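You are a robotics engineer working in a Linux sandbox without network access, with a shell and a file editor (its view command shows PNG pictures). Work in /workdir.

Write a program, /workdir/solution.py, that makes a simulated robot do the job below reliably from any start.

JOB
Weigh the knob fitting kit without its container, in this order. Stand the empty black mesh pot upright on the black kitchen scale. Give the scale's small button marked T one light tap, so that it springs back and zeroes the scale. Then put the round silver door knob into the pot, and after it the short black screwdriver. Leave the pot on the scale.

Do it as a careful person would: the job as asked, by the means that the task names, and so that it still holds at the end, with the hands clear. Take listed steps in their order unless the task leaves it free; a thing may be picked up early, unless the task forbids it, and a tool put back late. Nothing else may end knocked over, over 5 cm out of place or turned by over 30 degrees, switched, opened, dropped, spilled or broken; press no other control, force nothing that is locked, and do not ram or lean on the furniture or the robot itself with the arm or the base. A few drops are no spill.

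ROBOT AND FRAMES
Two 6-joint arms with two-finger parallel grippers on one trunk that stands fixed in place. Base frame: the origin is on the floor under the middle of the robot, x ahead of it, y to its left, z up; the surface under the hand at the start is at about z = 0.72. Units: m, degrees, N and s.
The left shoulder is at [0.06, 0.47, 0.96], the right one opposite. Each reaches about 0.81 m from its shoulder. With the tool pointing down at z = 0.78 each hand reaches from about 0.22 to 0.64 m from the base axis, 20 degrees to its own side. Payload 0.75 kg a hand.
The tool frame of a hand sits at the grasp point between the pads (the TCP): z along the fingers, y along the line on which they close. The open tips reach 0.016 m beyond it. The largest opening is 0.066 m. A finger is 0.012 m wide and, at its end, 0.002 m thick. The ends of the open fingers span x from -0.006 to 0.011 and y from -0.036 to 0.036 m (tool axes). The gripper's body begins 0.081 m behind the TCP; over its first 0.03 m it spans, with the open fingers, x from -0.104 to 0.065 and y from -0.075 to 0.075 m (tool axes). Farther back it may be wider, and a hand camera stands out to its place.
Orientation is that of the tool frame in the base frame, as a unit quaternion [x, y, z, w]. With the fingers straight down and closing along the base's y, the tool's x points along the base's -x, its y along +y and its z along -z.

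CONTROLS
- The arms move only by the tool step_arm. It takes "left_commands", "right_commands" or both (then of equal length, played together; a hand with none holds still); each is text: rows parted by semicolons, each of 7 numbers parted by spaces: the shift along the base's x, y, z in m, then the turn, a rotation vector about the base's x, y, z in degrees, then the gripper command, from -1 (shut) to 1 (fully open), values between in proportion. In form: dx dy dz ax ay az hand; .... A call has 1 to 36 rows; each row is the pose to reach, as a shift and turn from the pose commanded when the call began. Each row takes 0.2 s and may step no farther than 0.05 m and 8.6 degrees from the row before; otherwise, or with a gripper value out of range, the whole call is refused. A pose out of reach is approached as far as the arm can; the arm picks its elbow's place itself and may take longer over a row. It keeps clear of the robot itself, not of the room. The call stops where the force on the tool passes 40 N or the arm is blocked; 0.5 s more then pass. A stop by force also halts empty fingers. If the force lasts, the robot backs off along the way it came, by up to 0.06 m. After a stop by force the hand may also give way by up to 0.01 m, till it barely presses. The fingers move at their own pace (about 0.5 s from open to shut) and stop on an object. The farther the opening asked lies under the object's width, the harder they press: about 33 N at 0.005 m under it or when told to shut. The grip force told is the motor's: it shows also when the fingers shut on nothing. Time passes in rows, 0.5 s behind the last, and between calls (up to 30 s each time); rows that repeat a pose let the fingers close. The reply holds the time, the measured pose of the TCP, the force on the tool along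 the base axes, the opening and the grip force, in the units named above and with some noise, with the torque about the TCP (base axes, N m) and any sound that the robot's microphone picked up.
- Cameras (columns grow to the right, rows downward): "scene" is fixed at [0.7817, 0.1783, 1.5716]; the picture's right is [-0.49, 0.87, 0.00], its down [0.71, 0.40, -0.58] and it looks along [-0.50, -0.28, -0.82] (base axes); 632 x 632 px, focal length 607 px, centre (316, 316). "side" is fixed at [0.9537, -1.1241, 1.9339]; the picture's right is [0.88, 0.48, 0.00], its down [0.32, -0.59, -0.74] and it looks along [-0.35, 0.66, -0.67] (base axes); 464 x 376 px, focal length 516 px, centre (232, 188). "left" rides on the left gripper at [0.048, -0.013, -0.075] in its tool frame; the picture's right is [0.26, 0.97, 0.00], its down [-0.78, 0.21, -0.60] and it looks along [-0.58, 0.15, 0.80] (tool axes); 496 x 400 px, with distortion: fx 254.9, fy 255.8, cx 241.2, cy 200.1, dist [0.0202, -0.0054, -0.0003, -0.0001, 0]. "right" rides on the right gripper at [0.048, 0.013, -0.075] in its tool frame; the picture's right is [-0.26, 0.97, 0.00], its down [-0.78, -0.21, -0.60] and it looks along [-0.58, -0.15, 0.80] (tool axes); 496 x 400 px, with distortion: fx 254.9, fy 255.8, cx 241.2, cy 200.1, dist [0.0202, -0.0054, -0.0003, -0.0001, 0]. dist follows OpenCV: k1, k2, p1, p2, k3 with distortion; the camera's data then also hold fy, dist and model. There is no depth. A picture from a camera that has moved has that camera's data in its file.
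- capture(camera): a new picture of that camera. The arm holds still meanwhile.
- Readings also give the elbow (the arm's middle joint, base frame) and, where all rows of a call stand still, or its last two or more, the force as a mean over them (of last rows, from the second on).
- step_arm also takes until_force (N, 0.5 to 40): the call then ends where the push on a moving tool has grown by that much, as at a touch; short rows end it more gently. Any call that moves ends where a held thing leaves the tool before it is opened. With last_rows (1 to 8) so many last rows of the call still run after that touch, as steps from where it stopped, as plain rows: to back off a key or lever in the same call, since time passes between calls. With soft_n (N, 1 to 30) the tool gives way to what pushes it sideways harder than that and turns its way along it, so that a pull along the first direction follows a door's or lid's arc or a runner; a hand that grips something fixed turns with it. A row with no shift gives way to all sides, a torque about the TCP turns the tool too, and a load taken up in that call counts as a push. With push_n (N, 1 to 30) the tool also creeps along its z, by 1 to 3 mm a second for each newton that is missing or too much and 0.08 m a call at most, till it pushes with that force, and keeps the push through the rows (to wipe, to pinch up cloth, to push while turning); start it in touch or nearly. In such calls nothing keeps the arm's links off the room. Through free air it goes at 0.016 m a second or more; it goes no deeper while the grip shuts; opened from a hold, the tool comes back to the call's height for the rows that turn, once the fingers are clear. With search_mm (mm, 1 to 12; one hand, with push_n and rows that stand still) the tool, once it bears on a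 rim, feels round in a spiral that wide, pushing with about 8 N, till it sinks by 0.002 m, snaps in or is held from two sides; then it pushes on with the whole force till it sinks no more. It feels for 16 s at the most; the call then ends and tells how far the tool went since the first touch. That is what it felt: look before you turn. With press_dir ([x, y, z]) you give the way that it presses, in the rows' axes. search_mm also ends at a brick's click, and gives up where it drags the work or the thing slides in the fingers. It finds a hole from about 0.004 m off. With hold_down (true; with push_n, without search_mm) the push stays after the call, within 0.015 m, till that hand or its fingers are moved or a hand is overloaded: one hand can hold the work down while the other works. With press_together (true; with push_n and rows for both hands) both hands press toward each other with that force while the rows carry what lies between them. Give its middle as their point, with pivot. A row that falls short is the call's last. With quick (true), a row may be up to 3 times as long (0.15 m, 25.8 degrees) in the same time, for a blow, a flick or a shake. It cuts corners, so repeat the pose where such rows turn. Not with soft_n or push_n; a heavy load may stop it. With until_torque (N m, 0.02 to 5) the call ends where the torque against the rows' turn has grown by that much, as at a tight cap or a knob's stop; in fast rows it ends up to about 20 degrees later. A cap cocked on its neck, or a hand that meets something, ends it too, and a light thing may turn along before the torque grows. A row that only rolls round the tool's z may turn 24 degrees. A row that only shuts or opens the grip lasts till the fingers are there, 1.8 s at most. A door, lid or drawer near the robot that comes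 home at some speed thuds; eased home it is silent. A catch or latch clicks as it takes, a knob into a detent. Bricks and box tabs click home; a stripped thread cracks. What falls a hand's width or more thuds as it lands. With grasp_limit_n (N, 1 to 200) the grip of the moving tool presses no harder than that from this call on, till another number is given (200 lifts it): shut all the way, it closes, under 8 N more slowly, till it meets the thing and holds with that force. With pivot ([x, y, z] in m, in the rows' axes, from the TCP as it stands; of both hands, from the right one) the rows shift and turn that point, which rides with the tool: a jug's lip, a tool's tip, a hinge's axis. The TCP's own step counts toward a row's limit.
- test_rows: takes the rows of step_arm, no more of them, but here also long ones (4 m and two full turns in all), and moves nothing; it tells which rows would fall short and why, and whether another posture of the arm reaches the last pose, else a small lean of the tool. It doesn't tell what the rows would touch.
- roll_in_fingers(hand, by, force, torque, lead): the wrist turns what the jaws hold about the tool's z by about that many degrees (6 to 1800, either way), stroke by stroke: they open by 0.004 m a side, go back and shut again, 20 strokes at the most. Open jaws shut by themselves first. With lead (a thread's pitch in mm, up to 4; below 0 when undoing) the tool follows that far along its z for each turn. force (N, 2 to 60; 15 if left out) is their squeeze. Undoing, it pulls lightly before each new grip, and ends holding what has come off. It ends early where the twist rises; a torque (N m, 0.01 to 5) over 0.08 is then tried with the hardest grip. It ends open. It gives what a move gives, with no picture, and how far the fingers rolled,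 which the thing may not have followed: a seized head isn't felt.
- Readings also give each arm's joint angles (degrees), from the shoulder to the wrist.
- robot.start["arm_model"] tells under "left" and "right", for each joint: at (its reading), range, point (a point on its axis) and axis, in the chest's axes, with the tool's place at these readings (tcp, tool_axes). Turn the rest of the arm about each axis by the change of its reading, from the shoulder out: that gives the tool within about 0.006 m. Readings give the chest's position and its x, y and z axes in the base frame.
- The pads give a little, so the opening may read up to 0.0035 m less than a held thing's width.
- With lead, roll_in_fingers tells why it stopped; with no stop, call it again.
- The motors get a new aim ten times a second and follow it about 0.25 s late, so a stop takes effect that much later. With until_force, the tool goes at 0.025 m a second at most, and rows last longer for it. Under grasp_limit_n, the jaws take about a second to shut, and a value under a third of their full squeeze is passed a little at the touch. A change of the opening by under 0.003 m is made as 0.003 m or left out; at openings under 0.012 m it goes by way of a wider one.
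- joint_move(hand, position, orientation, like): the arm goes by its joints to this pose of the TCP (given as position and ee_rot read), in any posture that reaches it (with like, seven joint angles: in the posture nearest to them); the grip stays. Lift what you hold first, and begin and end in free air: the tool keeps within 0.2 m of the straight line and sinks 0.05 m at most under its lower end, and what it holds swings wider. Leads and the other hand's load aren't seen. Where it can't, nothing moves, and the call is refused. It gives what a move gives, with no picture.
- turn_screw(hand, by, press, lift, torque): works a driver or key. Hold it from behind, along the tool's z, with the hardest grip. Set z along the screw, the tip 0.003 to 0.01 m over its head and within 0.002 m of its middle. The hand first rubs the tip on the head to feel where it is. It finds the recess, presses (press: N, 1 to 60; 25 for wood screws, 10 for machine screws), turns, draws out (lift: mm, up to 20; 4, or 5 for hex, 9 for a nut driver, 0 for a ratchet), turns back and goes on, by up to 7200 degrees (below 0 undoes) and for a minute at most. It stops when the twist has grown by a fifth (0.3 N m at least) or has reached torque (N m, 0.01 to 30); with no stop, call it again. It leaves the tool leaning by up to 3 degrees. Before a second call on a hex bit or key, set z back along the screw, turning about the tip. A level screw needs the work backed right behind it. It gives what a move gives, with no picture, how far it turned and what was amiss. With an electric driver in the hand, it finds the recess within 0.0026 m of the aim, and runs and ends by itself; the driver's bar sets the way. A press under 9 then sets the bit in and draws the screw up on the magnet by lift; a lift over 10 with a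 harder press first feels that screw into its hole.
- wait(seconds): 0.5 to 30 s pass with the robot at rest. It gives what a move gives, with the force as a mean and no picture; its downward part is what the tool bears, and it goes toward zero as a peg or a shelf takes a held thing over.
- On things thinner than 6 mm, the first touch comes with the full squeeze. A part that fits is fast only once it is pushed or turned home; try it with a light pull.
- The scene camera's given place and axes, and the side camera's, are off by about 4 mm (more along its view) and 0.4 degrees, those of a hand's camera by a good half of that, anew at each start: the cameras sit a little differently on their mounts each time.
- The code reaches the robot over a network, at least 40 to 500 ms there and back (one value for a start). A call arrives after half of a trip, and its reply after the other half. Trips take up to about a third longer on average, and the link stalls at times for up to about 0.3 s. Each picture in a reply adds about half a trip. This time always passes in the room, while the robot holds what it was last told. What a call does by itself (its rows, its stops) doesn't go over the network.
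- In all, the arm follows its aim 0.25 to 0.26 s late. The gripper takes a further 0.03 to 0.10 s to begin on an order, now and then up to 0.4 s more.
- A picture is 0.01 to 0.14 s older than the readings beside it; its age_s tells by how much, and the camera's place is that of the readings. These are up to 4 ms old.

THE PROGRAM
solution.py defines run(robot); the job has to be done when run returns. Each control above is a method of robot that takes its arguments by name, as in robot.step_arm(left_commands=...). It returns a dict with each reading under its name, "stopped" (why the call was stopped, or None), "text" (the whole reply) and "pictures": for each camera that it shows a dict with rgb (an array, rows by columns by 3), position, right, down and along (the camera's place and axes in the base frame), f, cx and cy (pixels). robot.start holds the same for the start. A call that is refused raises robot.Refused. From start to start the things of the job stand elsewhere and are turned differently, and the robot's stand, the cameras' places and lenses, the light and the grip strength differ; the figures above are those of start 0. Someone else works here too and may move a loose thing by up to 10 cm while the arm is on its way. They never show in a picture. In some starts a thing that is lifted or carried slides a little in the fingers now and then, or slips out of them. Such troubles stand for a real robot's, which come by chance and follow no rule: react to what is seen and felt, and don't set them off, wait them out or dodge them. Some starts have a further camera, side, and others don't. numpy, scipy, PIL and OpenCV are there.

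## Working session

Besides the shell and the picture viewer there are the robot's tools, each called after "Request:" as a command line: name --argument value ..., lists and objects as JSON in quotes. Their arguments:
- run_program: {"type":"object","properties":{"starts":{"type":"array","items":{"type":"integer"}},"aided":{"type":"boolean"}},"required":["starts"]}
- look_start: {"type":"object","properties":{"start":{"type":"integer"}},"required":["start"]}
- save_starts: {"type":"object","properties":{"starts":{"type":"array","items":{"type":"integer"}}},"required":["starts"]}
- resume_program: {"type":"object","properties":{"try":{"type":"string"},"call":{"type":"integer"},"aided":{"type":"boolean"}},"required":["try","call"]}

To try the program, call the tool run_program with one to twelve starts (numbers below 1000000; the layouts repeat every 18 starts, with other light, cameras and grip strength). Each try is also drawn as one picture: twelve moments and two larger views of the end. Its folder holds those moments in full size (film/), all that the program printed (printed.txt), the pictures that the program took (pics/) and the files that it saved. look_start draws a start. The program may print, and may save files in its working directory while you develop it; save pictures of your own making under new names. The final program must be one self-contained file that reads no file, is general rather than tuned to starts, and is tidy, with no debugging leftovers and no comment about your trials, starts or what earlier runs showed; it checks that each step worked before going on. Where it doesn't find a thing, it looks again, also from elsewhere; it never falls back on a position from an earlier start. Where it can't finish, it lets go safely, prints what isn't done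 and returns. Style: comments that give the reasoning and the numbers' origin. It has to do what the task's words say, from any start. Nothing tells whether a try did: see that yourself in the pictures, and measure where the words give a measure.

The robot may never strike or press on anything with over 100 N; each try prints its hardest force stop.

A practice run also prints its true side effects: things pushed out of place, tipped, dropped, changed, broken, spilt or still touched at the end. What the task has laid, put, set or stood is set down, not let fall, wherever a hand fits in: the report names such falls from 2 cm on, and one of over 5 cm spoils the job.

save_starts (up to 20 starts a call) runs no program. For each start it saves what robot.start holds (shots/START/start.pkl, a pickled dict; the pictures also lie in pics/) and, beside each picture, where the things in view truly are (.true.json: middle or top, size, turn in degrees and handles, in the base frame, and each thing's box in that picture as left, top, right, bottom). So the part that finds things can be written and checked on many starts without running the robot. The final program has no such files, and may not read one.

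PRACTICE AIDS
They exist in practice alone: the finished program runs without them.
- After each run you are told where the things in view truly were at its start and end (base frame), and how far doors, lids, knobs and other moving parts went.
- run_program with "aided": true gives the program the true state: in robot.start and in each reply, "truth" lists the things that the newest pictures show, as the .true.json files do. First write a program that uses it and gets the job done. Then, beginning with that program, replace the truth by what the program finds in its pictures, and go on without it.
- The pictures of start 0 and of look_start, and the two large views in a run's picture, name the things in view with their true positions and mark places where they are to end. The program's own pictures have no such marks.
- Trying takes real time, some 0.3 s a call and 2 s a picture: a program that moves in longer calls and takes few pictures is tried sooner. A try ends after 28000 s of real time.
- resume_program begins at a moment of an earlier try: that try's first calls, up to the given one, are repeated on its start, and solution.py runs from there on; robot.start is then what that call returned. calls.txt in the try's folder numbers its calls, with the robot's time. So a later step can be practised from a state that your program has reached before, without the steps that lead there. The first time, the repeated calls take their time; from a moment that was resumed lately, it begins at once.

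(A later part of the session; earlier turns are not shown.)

```bash
cd /workdir && cat src/a_geometry.py src/b_views.py src/c_things.py
```

```text
"""Weigh a door knob and a screwdriver in a mesh pot on a kitchen scale."""
import copy
import dataclasses
import functools
from collections import namedtuple

import cv2
import numpy as np
from scipy.ndimage import map_coordinates, maximum_filter
from scipy.optimize import least_squares
from scipy.spatial.transform import Rotation

# ---------------------------------------------------------------- kinematics

UP = np.array([0.0, 0.0, 1.0])
SHOULDER = {"left": np.array([0.06, 0.47, 0.96]), "right": np.array([0.06, -0.47, 0.96])}
# Link lengths from the robot's arm model; the upper arm is cranked by 11.3 degrees.
UPPER_ARM, FOREARM, WRIST_TO_TCP, CRANK = 0.3059, 0.3, 0.1998, np.radians(11.31)
# The wrist reaches 0.606 m, but the straighter the elbow, the more force the joints' friction
# seems to be: 35 N at this reach, and from 0.585 m on enough to stop the arm in free air.
REACH = 0.574
# So much more is left unused wherever there is a choice.
SPARE = 0.02
# The middle of the fingertips' end edge in the tool frame, measured in the hand cameras.
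FINGERTIPS = np.array([0.0037, 0.0, 0.016])


def unit(vectors):
    return vectors / np.linalg.norm(vectors, axis=-1, keepdims=True)


def dot(first, second):
    return (first * second).sum(axis=-1)


def turn_y(angle):
    c, s = np.cos(angle), np.sin(angle)
    return np.array([[c, 0, s], [0, 1, 0], [-s, 0, c]])


def turn_z(angle):
    c, s = np.cos(angle), np.sin(angle)
    return np.array([[c, -s, 0], [s, c, 0], [0, 0, 1]])


def level(angle):
    """The horizontal unit vector with this heading."""
    return np.array([np.cos(angle), np.sin(angle), 0.0])


def bearing(side, point):
    """The heading from an arm's shoulder to a point."""
    away = point - SHOULDER[side]
    return np.arctan2(away[1], away[0])


def hand_axes(heading, lean=0.0):
    """Tool axes with the jaws closing across the heading and the camera looking along it.

    The fingers point down, and forward along the heading by the lean.
    """
    return turn_z(heading) @ turn_y(np.pi - lean)


def forward(side, joints):
    """The TCP and the tool's axes at six joint angles."""
    waist = turn_z(joints[0])
    forearm = waist @ turn_y(joints[1] + joints[2])
    axes = forearm @ turn_z(joints[3]) @ turn_y(joints[4]) @ turn_z(joints[5])
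    elbow = SHOULDER[side] + UPPER_ARM * (waist @ turn_y(joints[1] + CRANK))[:, 2]
    return elbow + FOREARM * forearm[:, 2] + WRIST_TO_TCP * axes[:, 2], axes


def wrist_from_shoulder(side, tcp, axes):
    return tcp - WRIST_TO_TCP * axes[:, 2] - SHOULDER[side]


def inverse(side, tcp, axes):
    """The joint angles for a tool pose, with the elbow up and the wrist bent down."""
    wrist = wrist_from_shoulder(side, tcp, axes)
    cosine = (wrist @ wrist - UPPER_ARM**2 - FOREARM**2) / (2 * UPPER_ARM * FOREARM)
    bend = np.arccos(np.clip(cosine, -1, 1))
    waist = np.arctan2(wrist[1], wrist[0])
    upper = (np.arctan2(np.hypot(wrist[0], wrist[1]), wrist[2])
             - np.arctan2(FOREARM * np.sin(bend), UPPER_ARM + FOREARM * np.cos(bend)))
    hand = (turn_z(waist) @ turn_y(upper + bend)).T @ axes
    return np.array([waist, upper - CRANK, bend + CRANK, np.arctan2(hand[1, 2], hand[0, 2]),
                     np.arccos(np.clip(hand[2, 2], -1, 1)), np.arctan2(hand[2, 1], -hand[2, 0])])


def tcp_for(tips, axes):
    return tips - axes @ FINGERTIPS


def ease(side, tips, axes):
    """How well a pose keeps off full stretch, the joints' stops and a straight wrist.

    1 is ample, and under 0 is too near. The stops are in the robot's arm model.
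    """
    tcp = tcp_for(tips, axes)
    _, shoulder, elbow, forearm, wrist, roll = np.degrees(inverse(side, tcp, axes))
    return min((REACH - np.linalg.norm(wrist_from_shoulder(side, tcp, axes))) / 0.02,
               (65 - shoulder) / 5, (160 - elbow) / 10, (140 - abs(forearm)) / 90,
               (wrist - 18) / 15, (120 - wrist) / 10, (165 - abs(roll)) / 90, 1.0)


def pulled_in(side, tips, axes, spare=0.0):
    """The fingertips' place, drawn level toward the shoulder until so much of the reach is spare."""
    wrist = wrist_from_shoulder(side, tcp_for(tips, axes), axes)
    excess = np.hypot(wrist[0], wrist[1]) - np.sqrt((REACH - spare)**2 - wrist[2]**2)
    return tips - max(excess, 0.0) * unit(wrist * [1, 1, 0])


def turn_between(first, second):
    """The rotation vector, in base axes, that takes the first axes to the second."""
    return Rotation.from_matrix(second @ first.T).as_rotvec()



# ---------------------------------------------------------------- cameras

# The hand cameras' nominal place and rotation vector (degrees) in the tool frame,
# from the cameras' data and the tool readings beside them.
MOUNTS = {"left": ([0.04776, -0.01253, -0.07477], [-31.144, -23.955, 72.452]),
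          "right": ([0.04780, 0.01258, -0.07529], [-25.667, -33.379, 100.805])}
# Sections of the wedge-shaped fingers, measured in the pictures: tool z, lowest x, highest x
# on the inner and on the outer face, and how far the outer face lies outside the opening.
FINGER_SECTIONS = [(0.016, -0.0015, 0.0087, 0.0087, 0.002), (-0.029, -0.018, 0.0197, 0.0172, 0.024),
                   (-0.043, -0.023, 0.023, 0.019, 0.026), (-0.052, -0.027, 0.032, 0.031, 0.027),
                   (-0.072, -0.034, 0.034, 0.034, 0.050)]


def finger_corners(opening, side):
    """The four corners of each section of one finger (side -1 or 1), in the tool frame."""
    return np.array([[[x, side * (opening / 2 + y), z] for x, y in ((low, 0), (inner, 0), (outer, thick), (low, thick))]
                     for z, low, inner, outer, thick in FINGER_SECTIONS])


def sample(image, pixels, outside=0.0):
    return map_coordinates(image, [pixels[..., 1], pixels[..., 0]], order=1, cval=outside)


class View:
    """A picture with its camera's geometry and the images that the searches work on."""

    def __init__(self, picture):
        self.eye = np.array(picture["position"], float)
        axes = np.array([picture["right"], picture["down"], picture["along"]], float).T
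        self.axes = Rotation.from_matrix(axes).as_matrix()
        self.focal = np.array([picture["f"], picture.get("fy", picture["f"])])
        self.centre = np.array([picture["cx"], picture["cy"]])
        self.radial = np.array(picture.get("dist", [0.0, 0.0]), float)[:2]
        self.rgb = picture["rgb"]
        colour = cv2.GaussianBlur(self.rgb.astype(np.float32), (0, 0), 0.8)
        self.scale = None   # the scale's place, once it is known
        self.images = {
            # The root evens out the contrast of edges in light and in shade.
            "light": np.sqrt(colour.mean(axis=2)),
            # The logarithm brings out black things against the black scale.
            "shadows": 10 * np.log(colour.mean(axis=2) + 10),
            # Red over blue sets the wood off from grey, black and silver things in any light.
            # The added 25 keeps the grain of black pixels from counting as colour, and the
            # factor makes a clear edge as high a step as in the first image.
            "warmth": 16 * np.log((colour[..., 0] + 25) / (colour[..., 2] + 25))}
        # Half of each keeps a dark thing's edge from being taken for its shadow's.
        self.images["both"] = (self.images["light"] + self.images["warmth"]) / 2
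        self.slopes = {}
        self.hidden = np.ones(colour.shape[:2], np.float32)
        self.hidden[2:-2, 2:-2] = 0

    def project(self, points):
        local = (points - self.eye) @ self.axes
        flat = local[..., :2] / np.maximum(local[..., 2:], 1e-3)
        radius2 = np.minimum((flat**2).sum(axis=-1, keepdims=True), 2.0)   # beyond the corners
        return flat * (1 + self.radial[0] * radius2 + self.radial[1] * radius2**2) * self.focal + self.centre

    def sees(self, points):
        return sample(self.hidden, self.project(points), 1.0) == 0

    def pixels_per_metre(self, point):
        return self.focal[0] / np.linalg.norm(point - self.eye)

    def trace(self, outline):
        """An outline's pixels and its unit normals in the picture, toward the rising side."""
        pixels = self.project(outline.points)
        normals = unit((self.project(outline.points + 1e-4 * outline.tangents) - pixels)[:, ::-1] * [1, -1])
        toward = self.project(outline.points + 1e-4 * outline.rising) - pixels
        return pixels, normals * np.where(dot(normals, toward) < 0, -1, 1)[:, None]

    def hide(self, points):
        """Mask the convex body with these corners, and 4 pixels round it."""
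        hull = cv2.convexHull(np.clip(self.project(points), -4000, 4000).astype(np.int32))
        cv2.fillConvexPoly(self.hidden, hull, 1.0)
        cv2.polylines(self.hidden, [hull], True, 1.0, 8)

    def hide_fingers(self, tcp, axes, opening):
        for finger in (-1, 1):
            corners = tcp + finger_corners(opening, finger) @ axes.T
            for pair in zip(corners, corners[1:]):
                self.hide(np.concatenate(pair))


class HandView(View):
    """A hand camera's picture, placed by the arm's calibration, with the fingers masked."""

    def __init__(self, picture, side, opening, offsets, mount):
        super().__init__(picture)
        self.side = side
        self.nominal = np.array(MOUNTS[side][0])
        self.turn = Rotation.from_rotvec(MOUNTS[side][1], degrees=True).as_matrix()
        tool = self.axes @ self.turn.T
        self.joints = inverse(side, self.eye - tool @ self.nominal, tool)
        self.place(offsets, mount)
        self.border = self.hidden.copy()
        self.hide_fingers(*forward(side, self.joints + offsets), opening)

    def place(self, offsets, mount):
        tcp, tool = forward(self.side, self.joints + offsets)
        self.eye, self.axes = tcp + tool @ (self.nominal + mount), tool @ self.turn
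        return self


# ---------------------------------------------------------------- fitting outlines to edges

# Points on a thing's edges, the edges' directions, the side on which the image rises,
# and whether the point shows from where the camera is.
Outline = namedtuple("Outline", "points tangents rising shown")
# The step in an image that counts as a full edge, and the least that counts at all:
# the things' faintest true edges are steps of 2, the cameras' grain makes steps of up to 0.4.
FULL_EDGE, LEAST_EDGE = 1.8, 0.7


def join(*outlines):
    return Outline(*(np.concatenate(parts) for parts in zip(*outlines)))


def edge_shifts(view, channel, pixels, normals, reach):
    """How far along each normal the steepest rise lies, and where a clear one was found."""
    image = view.images[channel]
    steps = np.arange(-reach, reach + 0.01, 0.25)
    line = pixels[:, None] + steps[:, None] * normals[:, None]
    rise = sample(image, line + 0.75 * normals[:, None]) - sample(image, line - 0.75 * normals[:, None])
    rise[sample(view.hidden, line, 1.0) > 0] = 0
    best = rise.argmax(axis=1)
    peak = np.take_along_axis(rise, np.clip(best[:, None] + [-1, 0, 1], 0, len(steps) - 1), axis=1)
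    return steps[best], (peak[:, 1] > LEAST_EDGE) & (best > 0) & (best < len(steps) - 1) & (peak.min(axis=1) > 0)


def edge_scores(view, channel, pixels, normals, blur):
    """How well outlines (any leading axes) lie on rising edges, from 0 to 1 for each."""
    blur = round(2 * blur) / 2
    if (channel, blur) not in view.slopes:
        # A step of height h has a slope of 0.4 h / blur once blurred.
        smooth = cv2.GaussianBlur(view.images[channel], (0, 0), blur)
        view.slopes[channel, blur] = np.gradient(smooth * np.hypot(blur, 1.0) / 0.4)
    rows, columns = view.slopes[channel, blur]
    index = np.rint(pixels).astype(int)
    u = np.clip(index[..., 0], 0, rows.shape[1] - 1)
    v = np.clip(index[..., 1], 0, rows.shape[0] - 1)
    seen = view.hidden[v, u] == 0
    # What slopes along the outline, not across it, is another thing's edge.
    across = columns[v, u] * normals[..., 0] + rows[v, u] * normals[..., 1]
    along = columns[v, u] * normals[..., 1] - rows[v, u] * normals[..., 0]
    total = (np.clip((across - 0.5 * np.abs(along)) / FULL_EDGE, -0.3, 1) * seen).sum(axis=-1)
    return total / np.maximum(seen.sum(axis=-1), 0.6 * seen.shape[-1])


def robust(errors, scale):
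    """Residuals for Cauchy's loss, which shrugs off wrong edges."""
    return np.sign(errors) * scale * np.sqrt(np.log1p((errors / scale)**2))


def fit_edges(model, channel, start, expected, spread, reaches):
    """Fit parameters so that outlines lie on the edges near them.

    model(values) gives a list of (view, outline); expected and spread are what is known
    beforehand. Returns the values, the share of the points in view that lie within
    1.5 pixels of an edge, and the share of all points that are in view.
    """
    values = np.array(start, float)
    for reach in reaches:
        targets = []
        for view, outline in model(values):
            pixels, normals = view.trace(outline)
            shifts, found = edge_shifts(view, channel, pixels, normals, reach)
            targets.append((pixels + shifts[:, None] * normals, normals, found & outline.shown))

        def misfit(trial):
            errors = np.concatenate([dot(view.project(outline.points) - edge, normals)[found]
                                     for (view, outline), (edge, normals, found) in zip(model(trial), targets)])
            # Neighbouring points err alike, so each counts as if it were good to only 1.5 pixels.
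            return np.concatenate([robust(errors, reach / 4) / 1.5, (trial - expected) / spread])

        values = least_squares(misfit, values, x_scale=spread, max_nfev=10).x
    hits, seen = [], []
    for view, outline in model(values):
        shifts, found = edge_shifts(view, channel, *view.trace(outline), 3)
        hits.append((found & (np.abs(shifts) <= 1.5))[outline.shown])
        seen.append(view.sees(outline.points)[outline.shown])
    hits, seen = np.concatenate(hits), np.concatenate(seen)
    return values, (hits & seen).sum() / max(seen.sum(), 1), seen.mean()


# ---------------------------------------------------------------- the things

# A place is six numbers: a thing's origin and the direction of its axis. All sizes were
# measured in the hand cameras' pictures.
BENCH = 0.72
# The scale's origin is the middle of its top; its axis runs from the display to the pan.
SCALE_HALF, SCALE_CORNER, SCALE_HEIGHT = (0.1093, 0.0843), 0.020, 0.018
DISPLAY, DISPLAY_HALF = np.array([-0.0859, 0.0, 0.0004]), (0.0123, 0.0303)
BUTTON, BUTTON_TRAVEL = np.array([-0.086, -0.055, 0.003]), 0.002
PAN, PAN_HALF = np.array([0.018, 0.0, 0.0]), 0.070
# The pot's and the knob's origins are the middles of their feet. The knob stands on its head.
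POT_RADIUS, POT_HEIGHT, POT_WALL, POT_FLOOR = 0.039, 0.098, 0.003, 0.003
# A profile lists radii by their distance along the axis.
POT_PROFILE = np.array([(0.0, POT_RADIUS), (POT_HEIGHT, POT_RADIUS)])
KNOB_RADIUS, KNOB_HEIGHT, KNOB_BRIM, STEM_RADIUS = 0.016, 0.028, 0.0055, 0.0079
KNOB_PROFILE = np.array([(0.0, 0.013), (0.002, KNOB_RADIUS), (0.005, KNOB_RADIUS), (0.012, 0.006),
                         (KNOB_HEIGHT, STEM_RADIUS)])
# The screwdriver's origin is the middle of its handle; its axis runs to the tip.
DRIVER_PROFILE = np.array([(-0.026, 0.004), (-0.0215, 0.0145), (-0.018, 0.017), (-0.014, 0.0173),
                           (-0.001, 0.0168), (0.006, 0.0155), (0.016, 0.0123), (0.023, 0.0133),
                           (0.026, 0.0105), (0.0274, 0.0028), (0.064, 0.0028), (0.0676, 0.0005)])


def upright(point):
    return np.concatenate([point, UP])


def scale_frame(place):
    return turn_z(np.arctan2(place[4], place[3]))


def on_scale(place, points):
    """Points given in the scale's own frame, in the base frame."""
    return place[:3] + points @ scale_frame(place).T


def spokes(axis, count):
    """Unit vectors all round an axis."""
    first = unit(np.cross(axis, [0.6, 0.48, 0.64]))   # any direction that no axis here takes
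    angles = np.arange(count)[:, None] * 2 * np.pi / count
    return np.cos(angles) * first + np.sin(angles) * np.cross(axis, first)


def hoop(place, eye, along, radius, count, section=(1e-5, 1e-5), inner=False):
    """The outer or inner edge of a ring round a thing's axis, as it shows from the eye.

    The section holds the half width and half height of the ring's oval cross-section.
    """
    axis = unit(place[3:])
    outward = spokes(axis, count)
    middle = place[:3] + along * axis + radius * outward
    tangents = np.cross(axis, outward)
    rising = unit(np.cross(tangents, middle - eye))
    rising *= np.where((dot(rising, outward) < 0) != inner, -1, 1)[:, None]
    wide, high = section[0] * dot(rising, outward), section[1] * (rising @ axis)
    bulge = (section[0] * wide[:, None] * outward + section[1] * high[:, None] * axis) / np.hypot(wide, high)[:, None]
    return Outline(middle + bulge, tangents, rising, np.ones(count, bool))


def flanks(place, eye, profile, stations):
    """The two side edges of a turned shape at these distances along its axis."""
    axis = unit(place[3:])
    radius = np.interp(stations, *profile.T)
    slope = (np.interp(stations + 0.001, *profile.T) - np.interp(stations - 0.001, *profile.T)) / 0.002
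    middle = place[:3] + stations[:, None] * axis
    rays = unit(middle - eye)
    sideways = np.cross(axis, rays)
    # The edge lies where the surface's normal is square to the ray.
    cosine = slope * (rays @ axis) / np.linalg.norm(sideways, axis=1)
    shown, cosine = np.abs(cosine) < 0.8, np.clip(cosine, -0.8, 0.8)[:, None]
    edges = []
    for side in (-1, 1):
        outward = cosine * np.cross(unit(sideways), axis) + side * np.sqrt(1 - cosine**2) * unit(sideways)
        edges.append(Outline(middle + radius[:, None] * outward, axis + slope[:, None] * outward,
                             outward - slope[:, None] * axis, shown))
    return join(*edges)


@functools.cache
def rounded_box(half, corner, spacing):
    """Points round a rectangle with rounded corners, and their outward directions."""
    points, outward = [], []
    for quarter in range(4):
        out, along = level(quarter * np.pi / 2), level((quarter + 1) * np.pi / 2)
        depth, length = half[quarter % 2], half[1 - quarter % 2] - max(corner, 0.002)
        for shift in np.linspace(-length, length, int(2 * length / spacing) + 1):
            points.append(depth * out + shift * along)
            outward.append(out)
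        for angle in np.radians([15, 35, 55, 75]) if corner else []:
            outward.append(level(quarter * np.pi / 2 + angle))
            points.append((depth - corner) * out + length * along + corner * outward[-1])
    return np.array(points), np.array(outward)


def scale_outline(place, eye, rough=False):
    """The top's rounded edge, which shows 1.9 mm below the top, and the pale display.

    On the near side the scale's flank and shadow blur the edge, so that is for rough searches.
    """
    rim, outward = rounded_box(SCALE_HALF, SCALE_CORNER, 0.008)
    window, out_of_window = rounded_box(DISPLAY_HALF, 0, 0.003)
    points = on_scale(place, np.concatenate([rim - 0.0019 * UP, window + DISPLAY]))
    rising = np.concatenate([outward, -out_of_window]) @ scale_frame(place).T
    shown = (dot(eye - points, rising) < 0.01) | (np.arange(len(points)) >= len(rim)) | rough
    return Outline(points, np.cross(UP, rising), rising, shown)


def aslant(place, eye):
    """The sine of the angle between a thing's axis and the line of sight."""
    return np.linalg.norm(np.cross(unit(place[3:]), unit(place[:3] - eye)))


def off_axis(place, eye, points, along):
    """How far from a thing's axis the rays through the points pass that height on it."""
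    axis, rays = unit(place[3:]), points - eye
    centre = place[:3] + along * axis
    return np.linalg.norm(eye + rays * ((centre - eye) @ axis / (rays @ axis))[:, None] - centre, axis=1)


def pot_outline(place, eye, rough=False):
    """Both edges of the rim, the outer edge of the foot and, if seen from the side, the mesh wall's edges."""
    rim = (place, eye, POT_HEIGHT - 0.004, POT_RADIUS + 0.0002, 48, (0.0016, 0.004))
    # Where the black floor lies behind the rim, the rim's edges don't show.
    edges = [edge._replace(shown=off_axis(place, eye, edge.points, 0.005) > POT_RADIUS + 0.004)
             for edge in (hoop(*rim), hoop(*rim, inner=True))]
    wall = flanks(place, eye, POT_PROFILE, np.r_[0.045:0.087:0.0015])
    return join(*edges, hoop(place, eye, 0.0035, POT_RADIUS, 40, (0.0015, 0.005)),
                wall._replace(shown=wall.shown & (aslant(place, eye) > 0.72)))


def knob_outline(place, eye, rough=False):
    """The brim and the stem's end: these faces show grey, the others mirror the wood."""
    brim = hoop(place, eye, KNOB_BRIM, KNOB_RADIUS - 0.001, 40)
    end = hoop(place, eye, KNOB_HEIGHT, STEM_RADIUS, 20)
    clear = np.min([off_axis(place, eye, brim.points, along) for along in np.linspace(0.012, KNOB_HEIGHT, 5)], axis=0)
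    # The end shows against the wood, and against the stem's own side, but not against the brim.
    return join(brim._replace(shown=clear > STEM_RADIUS + 0.001),
                end._replace(shown=off_axis(place, eye, end.points, KNOB_BRIM) > KNOB_RADIUS))


def driver_outline(place, eye, rough=False):
    """The black handle and the black end of the shaft.

    The end gets many points for its size: it tells the way round, and other dark things lack it.
    """
    axis, sine = unit(place[3:]), aslant(place, eye)
    neck = flanks(place, eye, DRIVER_PROFILE, np.r_[0.010:0.020:0.003])
    parts = [flanks(place, eye, DRIVER_PROFILE, np.r_[-0.016:0.009:0.003, 0.0545:0.0655:0.001]),
             neck._replace(shown=neck.shown & (sine > 0.9))]
    for along, radius, rounding, way in ((-0.0178, 0.0095, 0.0078, -1), (0.023, 0.0092, 0.004, 1)):
        end = hoop(place, eye, along, radius, 24, (rounding, rounding))
        # Only the arc that bounds the handle's end shows.
        parts.append(end._replace(shown=way * (end.rising @ axis) > 0.1 * sine))
    return join(*parts)


@dataclasses.dataclass(frozen=True, eq=False)
class Thing:
    """A thing as it rests on the bench."""
    name: str
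    profile: np.ndarray
    height: float       # of its origin over the bench
    pitch: float        # of its axis over the level, in degrees
    outline: object
    channel: str        # the image in which that outline shows
    proof: float        # the least score that proves it: midway between true and false finds
    blob: tuple         # the radius and the height of the spot it makes on the bench
    shade: tuple        # the range of that spot's brightness over that of the wood around it

    @property
    def lies(self):
        return self.pitch < 90

    def axis(self, heading):
        return np.cos(np.radians(self.pitch)) * level(heading) + np.sin(np.radians(self.pitch)) * UP


SCALE = Thing("scale", None, SCALE_HEIGHT, 0, scale_outline, "light", 0.5, (0.09, SCALE_HEIGHT), (0.0, 0.85))
POT = Thing("pot", POT_PROFILE, 0.0, 90, pot_outline, "shadows", 0.4, (POT_RADIUS, 0.003), (0.0, 0.85))
KNOB = Thing("knob", KNOB_PROFILE, 0.0, 90, knob_outline, "warmth", 0.5, (KNOB_RADIUS, 0.012), (0.7, 1.5))
# The screwdriver rests on its handle's belly and collar.
DRIVER = Thing("screwdriver", DRIVER_PROFILE, 0.016, -6.5, driver_outline, "both", 0.48, (0.02, 0.016), (0.0, 0.8))


def solid_points(thing, place):
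    """Points all over a turned thing."""
    stations = np.linspace(thing.profile[0, 0], thing.profile[-1, 0], 24)[:, None, None]
    rings = stations * place[3:] + np.interp(stations, *thing.profile.T) * spokes(place[3:], 12)
    return place[:3] + rings.reshape(-1, 3)


def over_scale(scale, points):
    return (np.abs((points - scale[:3]) @ scale_frame(scale))[..., :2] < SCALE_HALF).all(axis=-1)


def outline_in(view, thing, place, rough=False):
    """A thing's outline in a view. Against the scale's top, even black things show lighter."""
    outline = thing.outline(place, view.eye, rough)
    if thing is SCALE or view.scale is None:
        return outline
    rays = outline.points - view.eye
    dark = over_scale(view.scale, view.eye + rays * (view.scale[2] - view.eye[2]) / rays[:, 2:])
    return outline._replace(rising=np.where(dark[:, None], -outline.rising, outline.rising))
```

```bash
cd /workdir && cat src/d_find.py src/e_arm.py src/f_calib.py
```

```text
# ---------------------------------------------------------------- finding things

# A thing's place, how well its outline lies on edges there (0 to 1), and the share of it in view.
Sighting = namedtuple("Sighting", "place score in_view")


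def blobs(view, thing, low, high, count):
    """The points of the bench between two corners where a blob of the thing's size stands out."""
    cell = thing.blob[0] / 6
    x, y = np.meshgrid(*(np.arange(a - 12 * cell, b + 12 * cell, cell) for a, b in zip(low, high)), indexing="ij")
    points = np.dstack([x, y, np.full(x.shape, BENCH + thing.blob[1])])
    seen = view.sees(points).astype(np.float32)
    flat = sample(view.images[thing.channel], view.project(points)) * seen

    def mean(cells):
        return cv2.GaussianBlur(flat, (0, 0), cells) / (cv2.GaussianBlur(seen, (0, 0), cells) + 1e-6)

    # Broad edges and corners stand out less than a blob that differs from all its sides.
    middle, around = mean(3), mean(2)
    sides = [np.roll(np.where(seen > 0, around, np.nan), (round(12 * way[0]), round(12 * way[1])), (0, 1))
             for way in map(level, np.arange(8) * np.pi / 4)]
    contrast = np.nan_to_num(np.sort(sides, axis=0)[2] - middle) * seen
    contrast[:12], contrast[-12:], contrast[:, :12], contrast[:, -12:] = 0, 0, 0, 0
    peaks = (contrast == maximum_filter(contrast, 9)) & (contrast > LEAST_EDGE)
    return points[peaks][np.argsort(-contrast[peaks])[:count]]


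def best_shift(view, thing, place, reach, step):
    """The score and place where the outline lies best on edges, shifted sideways within the reach."""
    span = np.arange(-reach, reach + step / 2, step)
    shifts = np.stack(np.meshgrid(span, span, [0.0]), axis=-1).reshape(-1, 3)
    outline = outline_in(view, thing, place, rough=True)
    pixels = view.project(outline.points[outline.shown] + shifts[:, None])
    scores = edge_scores(view, thing.channel, pixels, view.trace(outline)[1][outline.shown],
                         max(1.0, 0.6 * step * view.pixels_per_metre(place[:3])))
    return scores.max(), place + [*shifts[scores.argmax()], 0, 0, 0]


def on_wood(view, thing, place):
    """The share of wood in a band 4 to 9 mm outside a thing's silhouette, the scale apart.

    This tells a loose thing from a like-shaped part of a larger one. Wood is from 1.5 to 7.5
    warmer than a black or silver thing.
    """
    def outside(points):
        hull = cv2.convexHull(np.clip(view.project(points), -4000, 4000).astype(np.int32))
        mask = cv2.fillConvexPoly(np.ones(view.hidden.shape, np.uint8), hull, 0)
        return cv2.distanceTransform(mask, cv2.DIST_L2, 3) / view.pixels_per_metre(place[:3])

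    away, warmth = outside(solid_points(thing, place)), view.images["warmth"]
    corners = np.array([[x, y, 0] for x in (-1, 1) for y in (-1, 1)]) * [*SCALE_HALF, 0]
    band = (away > 0.004) & (away < 0.009) & (view.hidden == 0) & (outside(on_scale(view.scale, corners)) > 0.008)
    inside = (away == 0) & (view.hidden == 0)
    if not band.any() or not inside.any():
        return 0.0
    step = warmth[band] - np.percentile(warmth[inside], 20)
    return ((step > 1.5) & (step < 7.5)).mean()


def refine(view, thing, place, reach, height=0.0005, tilt=0.002):
    """Fit a thing that is known to within the reach; its height and tilt may give as told."""
    turn = max(tilt, 0.2) if thing.lies else tilt
    spread = np.array([0.02, 0.02, height, turn, turn, tilt])
    pixels = max(reach * view.pixels_per_metre(place[:3]), 3)
    values, _, in_view = fit_edges(lambda trial: [(view, outline_in(view, thing, trial))],
                                   thing.channel, place, place, spread, np.geomspace(pixels, 2.5, 4))
    place = np.concatenate([values[:3], unit(values[3:])])
    outline = outline_in(view, thing, place)
    pixels, normals = view.trace(outline)
    # The shapes are known to about half a millimetre.
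    blur = max(1.0, 0.0006 * view.pixels_per_metre(place[:3]))
    score = edge_scores(view, thing.channel, pixels[outline.shown], normals[outline.shown], blur)
    return Sighting(place, score * on_wood(view, thing, place) if thing in (KNOB, DRIVER) else score, in_view)


def shade(view, thing, place):
    """The brightness of a thing's blob over that of the wood around it."""
    middle = np.array([*place[:2], BENCH + thing.blob[1]])
    ring = thing.blob[0] * spokes(UP, 24)
    inside, outside = (sample(view.images["light"], view.project(points[view.sees(points)]))
                       for points in (middle + 0.55 * ring, middle + 1.8 * ring))
    return np.median(inside) / np.percentile(outside, 70) if len(inside) and len(outside) else np.nan


def search(view, thing, low, high):
    """Sightings of a thing on the bench between two corners, the best first."""
    step = min(thing.blob[0] / 6, 0.008)
    axes = map(thing.axis, np.radians(np.arange(0, 360, 10))) if thing.lies else [UP]
    seeds = blobs(view, thing, low, high, 8 if thing.lies else 30)
    guesses = [best_shift(view, thing, np.array([*seed[:2], BENCH + thing.height, *axis]), 7 * step, step)
               for axis in axes for seed in seeds]
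    tried, sightings = [], []
    for score, place in sorted(guesses, key=lambda guess: -guess[0]):
        if len(tried) == 5 or score < 0.15:
            break
        if (all(np.linalg.norm(place[:3] - other[:3]) > 4 * step or place[3:] @ other[3:] < 0.9 for other in tried)
                and thing.shade[0] < shade(view, thing, place) < thing.shade[1]):
            tried.append(place)
            sightings.append(refine(view, thing, place, 1.5 * step))
    return sorted(sightings, key=lambda sighting: -sighting.score)


def sight(view, thing, place, reach, height=0.0005, share=0.35):
    """The thing's place if it shows within the reach and the height of where it is expected, else None.

    At least that share of it must be in view.
    """
    step = 3 / view.pixels_per_metre(place[:3])
    # From one turn to the next, a lying thing's far end moves by about a step.
    turns = np.arange(-0.25, 0.25, step / 0.05) if thing.lies else [0.0]
    guesses = [best_shift(view, thing, np.concatenate([place[:3] + rise * UP, turn_z(turn) @ place[3:]]), reach, step)
               for turn in turns for rise in (-height, 0.0, height)]
    guesses.sort(key=lambda guess: -guess[0])
    best = max((refine(view, thing, guess, 1.5 * step, height) for _, guess in guesses[:2]),
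               key=lambda sighting: sighting.score)
    return best.place if best.score > thing.proof and best.in_view > share else None


def read_display(view, scale):
    """The display seen square on, at 0.5 mm a pixel, from 0 (blank) to 1 (ink); None if it is hidden."""
    down, right = np.mgrid[-0.0105:0.0106:0.0005, -0.028:0.0281:0.0005]
    points = on_scale(scale, DISPLAY - np.dstack([down, right, 0 * down]))
    light = sample(view.images["light"], view.project(points))
    blank, ink = np.percentile(light, [75, 2])
    if not view.sees(points).all() or blank - ink < FULL_EDGE:
        return None
    return np.clip((blank - light) / (blank - ink), 0, 1).astype(np.float32)


def shows_zero(display):
    """Whether the text is as short as "0 g", which is 26 mm wide; each further digit adds 11 mm."""
    return np.ptp(np.flatnonzero(display.max(axis=0) > 0.5)) * 0.0005 < 0.0315


def same_reading(first, second):
    """Whether two views of the display agree in every stroke, once lined up."""
    first, second = (cv2.GaussianBlur(display, (0, 0), 1.5) for display in (first, second))
    return min(np.abs(np.roll(first, (down, right), (0, 1)) - second).max()
               for down in range(-3, 4) for right in range(-3, 4)) < 0.4


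# ---------------------------------------------------------------- arms

MAX_OPENING = 0.066
# Joint errors under this are left alone: the motors wobble by about as much.
JOINT_SLACK = np.radians([0.05, 0.15, 0.15, 0.2, 0.15, 0.3])

# What a hand holds: its place in the tool's axes from the fingertips, and the grasp that took it.
Load = namedtuple("Load", "thing held grasp")


class Setback(Exception):
    """A step went wrong in a way that another try may mend."""


def friction_lag(joints):
    """What the joints rest short of their aim after moving the negative (first row) and the positive way.

    Measured as reading less command, in degrees. The shoulder's friction grows with what it lifts.
    """
    elbow = UPPER_ARM * np.sin(joints[1] + CRANK)
    wrist = elbow + FOREARM * np.sin(joints[1] + joints[2])
    return np.radians([[0.17, 1.0 + 4.0 * elbow + 1.6 * wrist, 0.85, 0.1, 0.25, 0.15],
                       [-0.17, 0.19, 0.0, -0.1, -0.25, -0.1]])


class Arm:
    """One arm, steered by its fingertips' true place, with its joints' friction fed forward."""

    def __init__(self, robot, side):
        self.robot, self.side = robot, side
        self.offsets = np.zeros(6)   # true joint angles less their readings
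        self.mount = np.zeros(3)     # true camera place less the given one, in tool axes
        self.sag = np.zeros(6)       # what the joints have lately lagged beyond their friction
        self.opening = MAX_OPENING
        self.load = None
        self.note(robot.start)
        # Rows count from the pose last commanded, which no reply tells: None while it isn't known.
        self.command = None
        self.goal = self.pose()

    def note(self, reply):
        axes = Rotation.from_quat(reply[self.side + "_ee_rot"]).as_matrix()
        self.joints = inverse(self.side, np.array(reply[self.side + "_position"]), axes)
        self.width = reply[self.side + "_grip_width"]

    def pose(self):
        """Where the fingertips and the tool's axes truly are."""
        tcp, axes = forward(self.side, self.joints + self.offsets)
        return tcp + axes @ FINGERTIPS, axes

    def miss(self):
        """Where the fingertips are from where they were sent."""
        return self.pose()[0] - self.goal[0]

    def joints_for(self, tips, axes):
        return inverse(self.side, tcp_for(tips, axes), axes)

    def route(self, start, end):
        """Poses along a straight line between two, a row apart, starting and ending gently.

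        The hand turns as it would if the joints went evenly: so the wrist never straightens
        on the way, and its last joint keeps off its stops. Rows of more than 24 mm or 5 degrees
        on average would put so much torque on the motors that it counts as a collision.
        """
        first, last = self.joints_for(*start), self.joints_for(*end)
        count = int(max(np.linalg.norm(end[0] - start[0]) / 0.024, np.abs(last - first).max() / np.radians(5))) + 2
        parts = (1 - np.cos(np.pi * np.arange(1, count) / count)) / 2
        return [(start[0] + part * (end[0] - start[0]), forward(self.side, first + part * (last - first))[1])
                for part in parts] + [end]

    def commands_for(self, poses):
        """The commands that bring the fingertips to these poses, and the joints' readings then."""
        wanted = self.joints.copy()
        lag = self.joints - inverse(self.side, *self.command)
        commands = []
        for pose in poses:
            change = self.joints_for(*pose) - self.offsets - wanted
            moves = np.abs(change) > JOINT_SLACK
            wanted[moves] += change[moves]
            lag = np.where(moves, np.where(change < 0, *friction_lag(wanted)) + self.sag, lag)
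            joints = wanted - lag
            joints[2] = max(joints[2], CRANK + np.radians(12))   # never quite stretched
            commands.append(forward(self.side, joints))
        return commands, wanted

    def play(self, rows):
        """Send rows of shifts and turns; tells why the call ended early, or None."""
        grip = 2 * self.opening / MAX_OPENING - 1
        text = ";".join(" ".join(f"{value:.5f}" for value in (*row, grip)) for row in rows)
        reply = self.robot.step_arm(**{self.side + "_commands": text})
        self.note(reply)
        return reply["stopped"] or ("a pose was out of reach" if "out of reach" in reply["text"] else None)

    def send(self, commands):
        """Play the commands, in as many rows and calls as they need."""
        path, last = [], self.command
        for tcp, axes in commands:
            # A row may step 0.05 m and 8.6 degrees, so longer steps are split.
            turn = turn_between(last[1], axes)
            count = int(max(np.linalg.norm(tcp - last[0]) / 0.049, np.linalg.norm(turn) / 0.148)) + 1
            path += [(last[0] + part * (tcp - last[0]), Rotation.from_rotvec(part * turn).as_matrix() @ last[1])
                     for part in np.arange(1, count + 1) / count]
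            last = (tcp, axes)
        for first in range(0, len(path), 36):
            batch, start, self.command = path[first:first + 36], self.command, None
            stopped = self.play([[*(tcp - start[0]), *np.degrees(turn_between(start[1], axes))] for tcp, axes in batch])
            if stopped:
                raise Setback(f"the {self.side} arm {stopped}")
            self.command = batch[-1]

    def follow(self, poses):
        """Go through these poses in one sweep."""
        commands, wanted = self.commands_for(poses)
        self.send(commands)
        self.goal = poses[-1]
        # Only a little of each error is taken up, since most of it is wobble.
        self.sag += 0.15 * np.clip(self.joints - wanted, -0.01, 0.01)

    def settle(self, within):
        """In free air: correct until the fingertips are within this distance of their goal."""
        for _ in range(4):
            if np.linalg.norm(self.miss()) < within:
                break
            self.follow([self.goal])

    def lift(self, height):
        tips, axes = self.goal
        self.follow(self.route(self.goal, (pulled_in(self.side, tips + height * UP, axes), axes)))

    def lower(self, tips):
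        """Go down in a line, in ever shorter steps; False if something bore the hand or its load first.

        The force readings are mostly friction, so a touch is told by the hand's lagging.
        In free air it ends within 4 mm of its goal; 6 mm are a push of about 12 N.
        """
        (start, axes), drop = self.goal, self.goal[0][2] - tips[2]
        for height in (0.085, 0.068, 0.052, 0.037, 0.025, 0.016, 0.009, 0.004, 0.0):
            if height < drop - 0.004:
                self.follow([(tips + height / drop * (start - tips), axes)])
                if self.miss()[2] > 0.006:
                    self.follow([(self.pose()[0], axes)])
                    return False
        return True

    def transfer(self, tips, axes):
        """Swing through free air by the joints; after that the command is known exactly."""
        joints = self.joints_for(tips, axes) - self.offsets
        command = forward(self.side, joints - friction_lag(joints).mean(axis=0))
        # The left arm's joints count mirrored, and the readings hold a third joint that is fixed.
        mirror = [-1, 1, 1, -1, 1, -1] if self.side == "left" else 1
        self.command = None
        self.note(self.robot.joint_move(
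            hand=self.side, position=command[0].tolist(),
            orientation=Rotation.from_matrix(command[1]).as_quat().tolist(),
            like=np.insert(np.degrees(joints * mirror), 2, 0.0).tolist()))
        self.command, self.goal = command, (tips, axes)

    def regain(self, height):
        """After a stop: go straight up into free air by plain shifts, and take a known command."""
        tips, axes = self.pose()
        target = pulled_in(self.side, np.array([*tips[:2], max(height, tips[2])]), axes)
        count = int(np.linalg.norm(target - tips) / 0.015) + 1
        self.play([[*(part * (target - tips)), 0, 0, 0] for part in np.arange(1, count + 1) / count])
        self.transfer(target, axes)

    def grip(self, opening):
        """Set the jaws and wait for them; a row that only moves them lasts till they are there."""
        self.opening = opening
        self.send([self.command] * 2)

    def let_go(self, opening):
        self.load = None
        self.grip(opening)

    def check_load(self):
        """The thinnest thing, the pot's mesh, holds the jaws 2 mm apart."""
        if self.load and self.width < 0.001:
            name, self.load = self.load.thing.name, None
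            raise Setback(f"the {name} slipped out of the hand")


# ---------------------------------------------------------------- calibration

def finger_outline(shift):
    """The open fingers' edges that stand against the background, in the tool frame."""
    points, tangents, rising = [], [], []
    for side in (-1, 1):
        low = FINGERTIPS + [-0.0049, side * MAX_OPENING / 2, 0]
        high = FINGERTIPS + [0.0049, side * MAX_OPENING / 2, 0]
        # Where each edge starts, how it runs and which side of it is open: fitted to pictures.
        for start, run, open_side in (
                (low, 0.04 * np.array([-0.37, 0.11 * side, -1]), [-1, -side, 0]),
                (high + [0, 0.002 * side, 0], 0.03 * np.array([0.19, 0.49 * side, -1]), [1, 0.2 * side, 0.5]),
                (low, high - low, [0, -side, 0])):
            for part in np.linspace(0.1, 0.9, 12):
                points.append(start + part * run)
                tangents.append(unit(run))
                rising.append(open_side)
    return Outline(np.array(points) + shift, np.array(tangents), np.array(rising, float), np.ones(len(points), bool))


def fit_mount(views):
    """The camera's shift on its mount, from where the open fingers show, and the fit's support."""
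    bare = [copy.copy(view) for view in views]
    for view in bare:
        view.hidden, view.eye, view.axes = view.border, view.nominal, view.turn
    return fit_edges(lambda shift: [(view, finger_outline(-shift)) for view in bare], "light",
                     np.zeros(3), np.zeros(3), np.full(3, 0.002), (14, 8, 4, 3))[:2]


def match_scale(view, scale):
    """Points of the scale with their pixels and normals, found with the camera left free.

    None if the scale doesn't show well enough.
    """
    free = copy.copy(view)

    def model(values):
        free.axes = view.axes @ Rotation.from_rotvec(values[:3]).as_matrix()
        free.eye = view.eye + values[3:]
        return [(free, outline)]

    # The hand's angle errs by up to 6 degrees, and its place by as much as 4 more would make.
    outline = scale_outline(scale, view.eye, rough=True)
    steps = np.radians(np.arange(-10.5, 11, 1.5))
    turns = np.array([[a, b, c] for a in steps for b in steps for c in steps[2:-2]])
    rays = np.einsum("nj,tkj->tnk", (outline.points - view.eye) @ view.axes,
                     view.axes @ Rotation.from_rotvec(-turns).as_matrix())
    scores = edge_scores(view, "light", view.project(view.eye + rays), view.trace(outline)[1], 5.0)
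    spread = np.array([0.06, 0.06, 0.06, 0.012, 0.012, 0.012])
    values = fit_edges(model, "light", [*turns[scores.argmax()], 0, 0, 0], np.zeros(6), spread, (16, 10))[0]
    outline = scale_outline(scale, view.eye)
    values, support, in_view = fit_edges(model, "light", values, np.zeros(6), spread, (8, 5, 3))
    if support < 0.7 or in_view < 0.5:
        return None
    pixels, normals = model(values)[0][0].trace(outline)
    shifts, found = edge_shifts(free, "light", pixels, normals, 2.5)
    found &= outline.shown
    return view, ((outline.points - scale[:3]) @ scale_frame(scale))[found], (pixels + shifts[:, None] * normals)[found], normals[found]


def fit_offsets(matches, scale, mounts):
    """Both arms' joint offsets and the scale's place that explain all matches, and the misfit.

    The scale's place came from another camera, so it may give by that camera's error.
    """
    def unpack(values):
        return (dict(zip(SHOULDER, values[:12].reshape(2, 6))),
                np.concatenate([scale[:3] + [*values[12:14], 0], turn_z(values[14]) @ scale[3:]]))

    def errors(values):
        offsets, place = unpack(values)
        return np.concatenate([
            dot(view.place(offsets[view.side], mounts[view.side]).project(on_scale(place, points)) - pixels, normals)
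            for view, points, pixels, normals in matches])

    # The wrist's joints make most of the hand's error in angle.
    spread = np.array([*np.radians([1.2, 0.6, 0.6, 2.5, 2.5, 2.5] * 2), 0.01, 0.01, np.radians(1.5)])
    values = np.zeros(15)
    for tolerance in (20.0, 1.0):
        values = least_squares(lambda trial: np.concatenate([robust(errors(trial), tolerance) / 1.5, trial / spread]),
                               values, x_scale=spread).x
    return *unpack(values), np.percentile(np.abs(errors(values)), 80)
```

```bash
cd /workdir && cat src/g_plan.py
```

```text
# ---------------------------------------------------------------- planning

# A way to take a thing: the fingertips' pose, the width it has there, and the opening to come with.
Grasp = namedtuple("Grasp", "tips axes width opening")
HEADINGS = np.radians(np.arange(-165, 166, 15))
# The gap kept to the pot's wall inside it: 1.5 mm for the cameras and as much for the wobble.
POT_GAP = 0.003
# By how much the jaws open beyond a thing's width to let go of it in the pot.
RELEASE = 0.005
# The last look at a thing is from this far over the grasp, where the fingers still clear its top.
HOVER = 0.035
# The gripper's underside, from the fingertips; its extent is given with the robot.
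BODY = np.array([[x, y, -0.081] for x in np.linspace(-0.104, 0.065, 12)
                 for y in np.linspace(-0.075, 0.075, 11)]) - FINGERTIPS


def hand_points(opening):
    """Points along the fingers' edges and over the gripper's underside, from the fingertips."""
    parts = np.linspace(0, 1, 16)[:, None, None, None, None]
    corners = np.array([finger_corners(opening, side) for side in (-1, 1)])
    edges = corners[:, :-1] + parts * np.diff(corners, axis=1)
    return np.concatenate([edges.reshape(-1, 3) - FINGERTIPS, BODY])


def gap_to_pot(points, pot):
    """The least distance from the points to the pot, taken as a solid cylinder."""
    beside = np.linalg.norm(points[..., :2] - pot[:2], axis=-1) - POT_RADIUS
    return np.hypot(np.maximum(beside, 0), np.maximum(points[..., 2] - pot[2] - POT_HEIGHT, 0)).min()


def camera_pose(side, point, axes, distance):
    """The fingertips' place at which the point shows just above them, that far from the camera."""
    ahead = np.array(MOUNTS[side][0]) + distance * np.array([-np.sin(0.33), 0.0, np.cos(0.33)])
    return pulled_in(side, point - axes @ (ahead - FINGERTIPS), axes, SPARE)


def best_heading(side, point, frame, tips_for, worth=lambda tips, axes: 1.0):
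    """The easiest pose near a point that turns the frame about the vertical, as (ease, tips, axes).

    tips_for(axes) places the fingertips; they must also reach the hover over that. worth(tips, axes)
    caps the ease, for what else matters.
    """
    options = []
    for heading in bearing(side, point) + HEADINGS:
        axes = turn_z(heading) @ frame
        tips = tips_for(axes)
        value = min(ease(side, tips, axes), ease(side, tips + HOVER * UP, axes))
        if value > 0:
            value = min(value, worth(tips, axes))
        # Other things being equal, the hand faces away from the shoulder.
        options.append((value + 0.05 * np.cos(heading - bearing(side, point)) - 0.05, tips, axes))
    return max(options, key=lambda option: option[0])


def plan_stand(side, held, spot):
    """The easiest pose in which the held pot stands upright at the spot, as (ease, tips, axes)."""
    frame = Rotation.align_vectors([UP, [0, 1, 0]], [held[3:], [0, 1, 0]], [1e6, 1])[0].as_matrix()
    return best_heading(side, spot, frame, lambda axes: spot - axes @ held[:3])


def plan_pinch(side, pot, spot):
    """A pinch on the pot's wall from which it can be stood at the spot, with the least lean that does."""
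    options = []
    for lean in np.radians(np.arange(0, 31, 5)):
        for wall in (-1, 1):
            # 22 mm down, the tips bear on the mesh and the pads on the rim, so that the pot can't tip.
            value, tips, axes = best_heading(
                side, pot[:3], hand_axes(0.0, lean), lambda axes: pot[:3] + wall * POT_RADIUS * axes[:, 1]
                + (POT_HEIGHT - 0.022) * UP + 0.011 * axes[:, 2] * [1, 1, 0])
            value = min(value, plan_stand(side, in_hand(pot, tips, axes), spot)[0], 0.7)
            if value > 0:
                options.append((value - 0.5 * lean, Grasp(tips, axes, POT_WALL, 0.032)))
    if not options:
        raise Setback("the pot or the scale is out of reach")
    return max(options, key=lambda option: option[0])[1]


def headroom(tips, axes):
    """How well the gripper's wide body keeps over the other things on the bench; under 0 is too low.

    The things to be weighed are up to 35 mm high. Behind them lies a door on battens, 64 mm high.
    """
    body = tips + BODY @ axes.T
    return (body[:, 2] - BENCH - np.where(body[:, 0] > tips[0], 0.07, 0.045)).min() / 0.005


def room(opening, pot):
    """A worth for best_heading: the room that the hand has. To the pot, 1 cm is the least and 3 cm ample."""
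    points = hand_points(opening)
    return lambda tips, axes: min((gap_to_pot(tips + points @ axes.T, pot) - 0.01) / 0.02, headroom(tips, axes))


def plan_tap(side, button, pot):
    """The pose at which the shut fingers' lowest edge touches the button's middle."""
    def tips_for(axes):
        corners = (finger_corners(0.0, 1)[0, :2] - FINGERTIPS) @ axes.T
        return button - corners[corners[:, 2].argmin()]

    options = [(*best_heading(side, button, hand_axes(0.0, lean), tips_for, room(0.0, pot)), lean)
               for lean in np.radians([10, 15, 20, 25, 30])]
    value, tips, axes, _ = max(options, key=lambda option: option[0] - 0.5 * option[3] + (option[0] > 0))
    if value < 0:
        raise Setback("the button is out of reach")
    return tips, axes


def deepest(load, hand, floor):
    """The fingertips' place from the pot's foot at which load and fingers reach deepest into it.

    Both are points from the fingertips. The load stays above the floor given; None if it doesn't fit.
    """
    # What is this far from the fingertips stays outside the pot.
    hand = hand[np.linalg.norm(hand[:, :2], axis=1) < 3 * POT_RADIUS]

    def fit(height):
        below = hand[hand[:, 2] + height < POT_HEIGHT + POT_GAP]
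        return cv2.minEnclosingCircle(np.concatenate([load, below])[:, :2].astype(np.float32) * 1000)

    limit = 1000 * (POT_RADIUS - POT_WALL / 2 - POT_GAP)
    low, high = floor - load[:, 2].min(), 2 * POT_HEIGHT
    if fit(high)[1] > limit:
        return None
    while high - low > 0.0005:
        low, high = (low, (low + high) / 2) if fit((low + high) / 2)[1] <= limit else ((low + high) / 2, high)
    return np.array([*(-np.array(fit(high)[0]) / 1000), high])


def plan_drop(side, thing, held, width, pot):
    """The pose in the pot at which to let go of a thing, as (cost, tips, axes), or None.

    held is the thing's place in the tool's axes, from the fingertips. The cost is the
    thing's fall, with a little added for a slanting thing and a hard pose.
    """
    load, hand = solid_points(thing, held), hand_points(width + RELEASE)
    # The knob may be anywhere under the screwdriver.
    floor = POT_FLOOR + (KNOB_HEIGHT if thing is DRIVER else 0.002)
    options = []
    for lean in np.radians(np.arange(-60, 61, 3)):
        frame = hand_axes(0.0, lean)
        offset = deepest(load @ frame.T, hand @ frame.T, floor)
        if offset is not None:
            fall = offset[2] + (load @ frame[2]).min() - POT_FLOOR
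            options.append((fall + 0.01 * np.arccos(abs(held[3:] @ frame[2])), lean, frame.T @ offset))
    best = None
    for cost, lean, offset in sorted(options):
        if best is not None and cost > best[0]:
            break
        value, tips, axes = best_heading(side, pot[:3], hand_axes(0.0, lean),
                                         lambda axes: pot[:3] + axes @ offset, headroom)
        cost += 0.003 * (1 - value)
        if value > 0 and (best is None or cost < best[0]):
            best = (cost, tips, axes)
    return best


def in_hand(place, tips, axes):
    return np.concatenate([(place[:3] - tips) @ axes, place[3:] @ axes])


def from_hand(held, tips, axes):
    return np.concatenate([tips + axes @ held[:3], axes @ held[3:]])


def knob_grasps(side, knob, pot):
    """Grasps by the stem's end, so that the knob hangs as far below the fingertips as it can."""
    for lean in np.radians(np.arange(0, 37, 6)):
        value, tips, axes = best_heading(
            side, knob[:3], hand_axes(0.0, lean), lambda axes: knob[:3] + (KNOB_HEIGHT - 0.003) * UP + 0.008 * axes[:, 2],
            room(0.034, pot))
        yield value, Grasp(tips, axes, 2 * STEM_RADIUS, 0.034)


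def cross_grasps(side, thing, place, pot, station, toward):
    """Grasps across a lying thing at this distance along its axis.

    The fingers slant toward the end that is to go into the pot first (1 or -1 along the axis),
    which then points down more steeply there. The hand rolls round the axis as the reach needs.
    """
    middle = place[:3] + station * place[3:]
    width = 2 * np.interp(station, *thing.profile.T)
    opening = width + 0.016
    worth, ends = room(opening, pot), np.concatenate([finger_corners(opening, finger)[0] for finger in (-1, 1)])
    for turn in (0.0, np.pi):
        for lean in np.radians(np.arange(-8, 33, 8)) * toward * np.cos(turn):
            options = []
            for roll in np.radians(np.arange(-24, 25, 6)):
                axes = (Rotation.from_rotvec(roll * place[3:]).as_matrix()
                        @ hand_axes(np.arctan2(place[4], place[3]) + turn, lean))
                # The fingertips pass the axis by 10 mm if they can while they stay 3 mm over the bench.
                depth = min(0.010, (middle[2] + ((ends - FINGERTIPS) @ axes[2]).min() - BENCH - 0.003) / -axes[2, 2])
                tips = middle + depth * axes[:, 2]
                value = min(ease(side, tips, axes), ease(side, tips + HOVER * UP, axes), worth(tips, axes),
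                            (depth - 0.003) / 0.007)
                options.append((value * (1 - abs(roll)), Grasp(tips, axes, width, opening)))
            yield max(options, key=lambda option: option[0])


def plan_grasp(side, thing, place, pot):
    """The grasp from which the thing gets into the pot best."""
    # The screwdriver sits firmest by its handle's thickest part; failing that, it is taken by the shaft.
    holds = ([cross_grasps(side, thing, place, pot, -0.010, 1), cross_grasps(side, thing, place, pot, 0.037, -1)]
             if thing is DRIVER else [knob_grasps(side, place, pot)])
    for grasps in holds:
        options = []
        for value, grasp in grasps:
            drop = value > 0 and plan_drop(side, thing, in_hand(place, grasp.tips, grasp.axes), grasp.width, pot)
            if drop:
                options.append((drop[0] + 0.015 * (1 - value), grasp))
        if options:
            return min(options, key=lambda option: option[0])[1]
    raise Setback(f"the {thing.name} lies out of reach")
```

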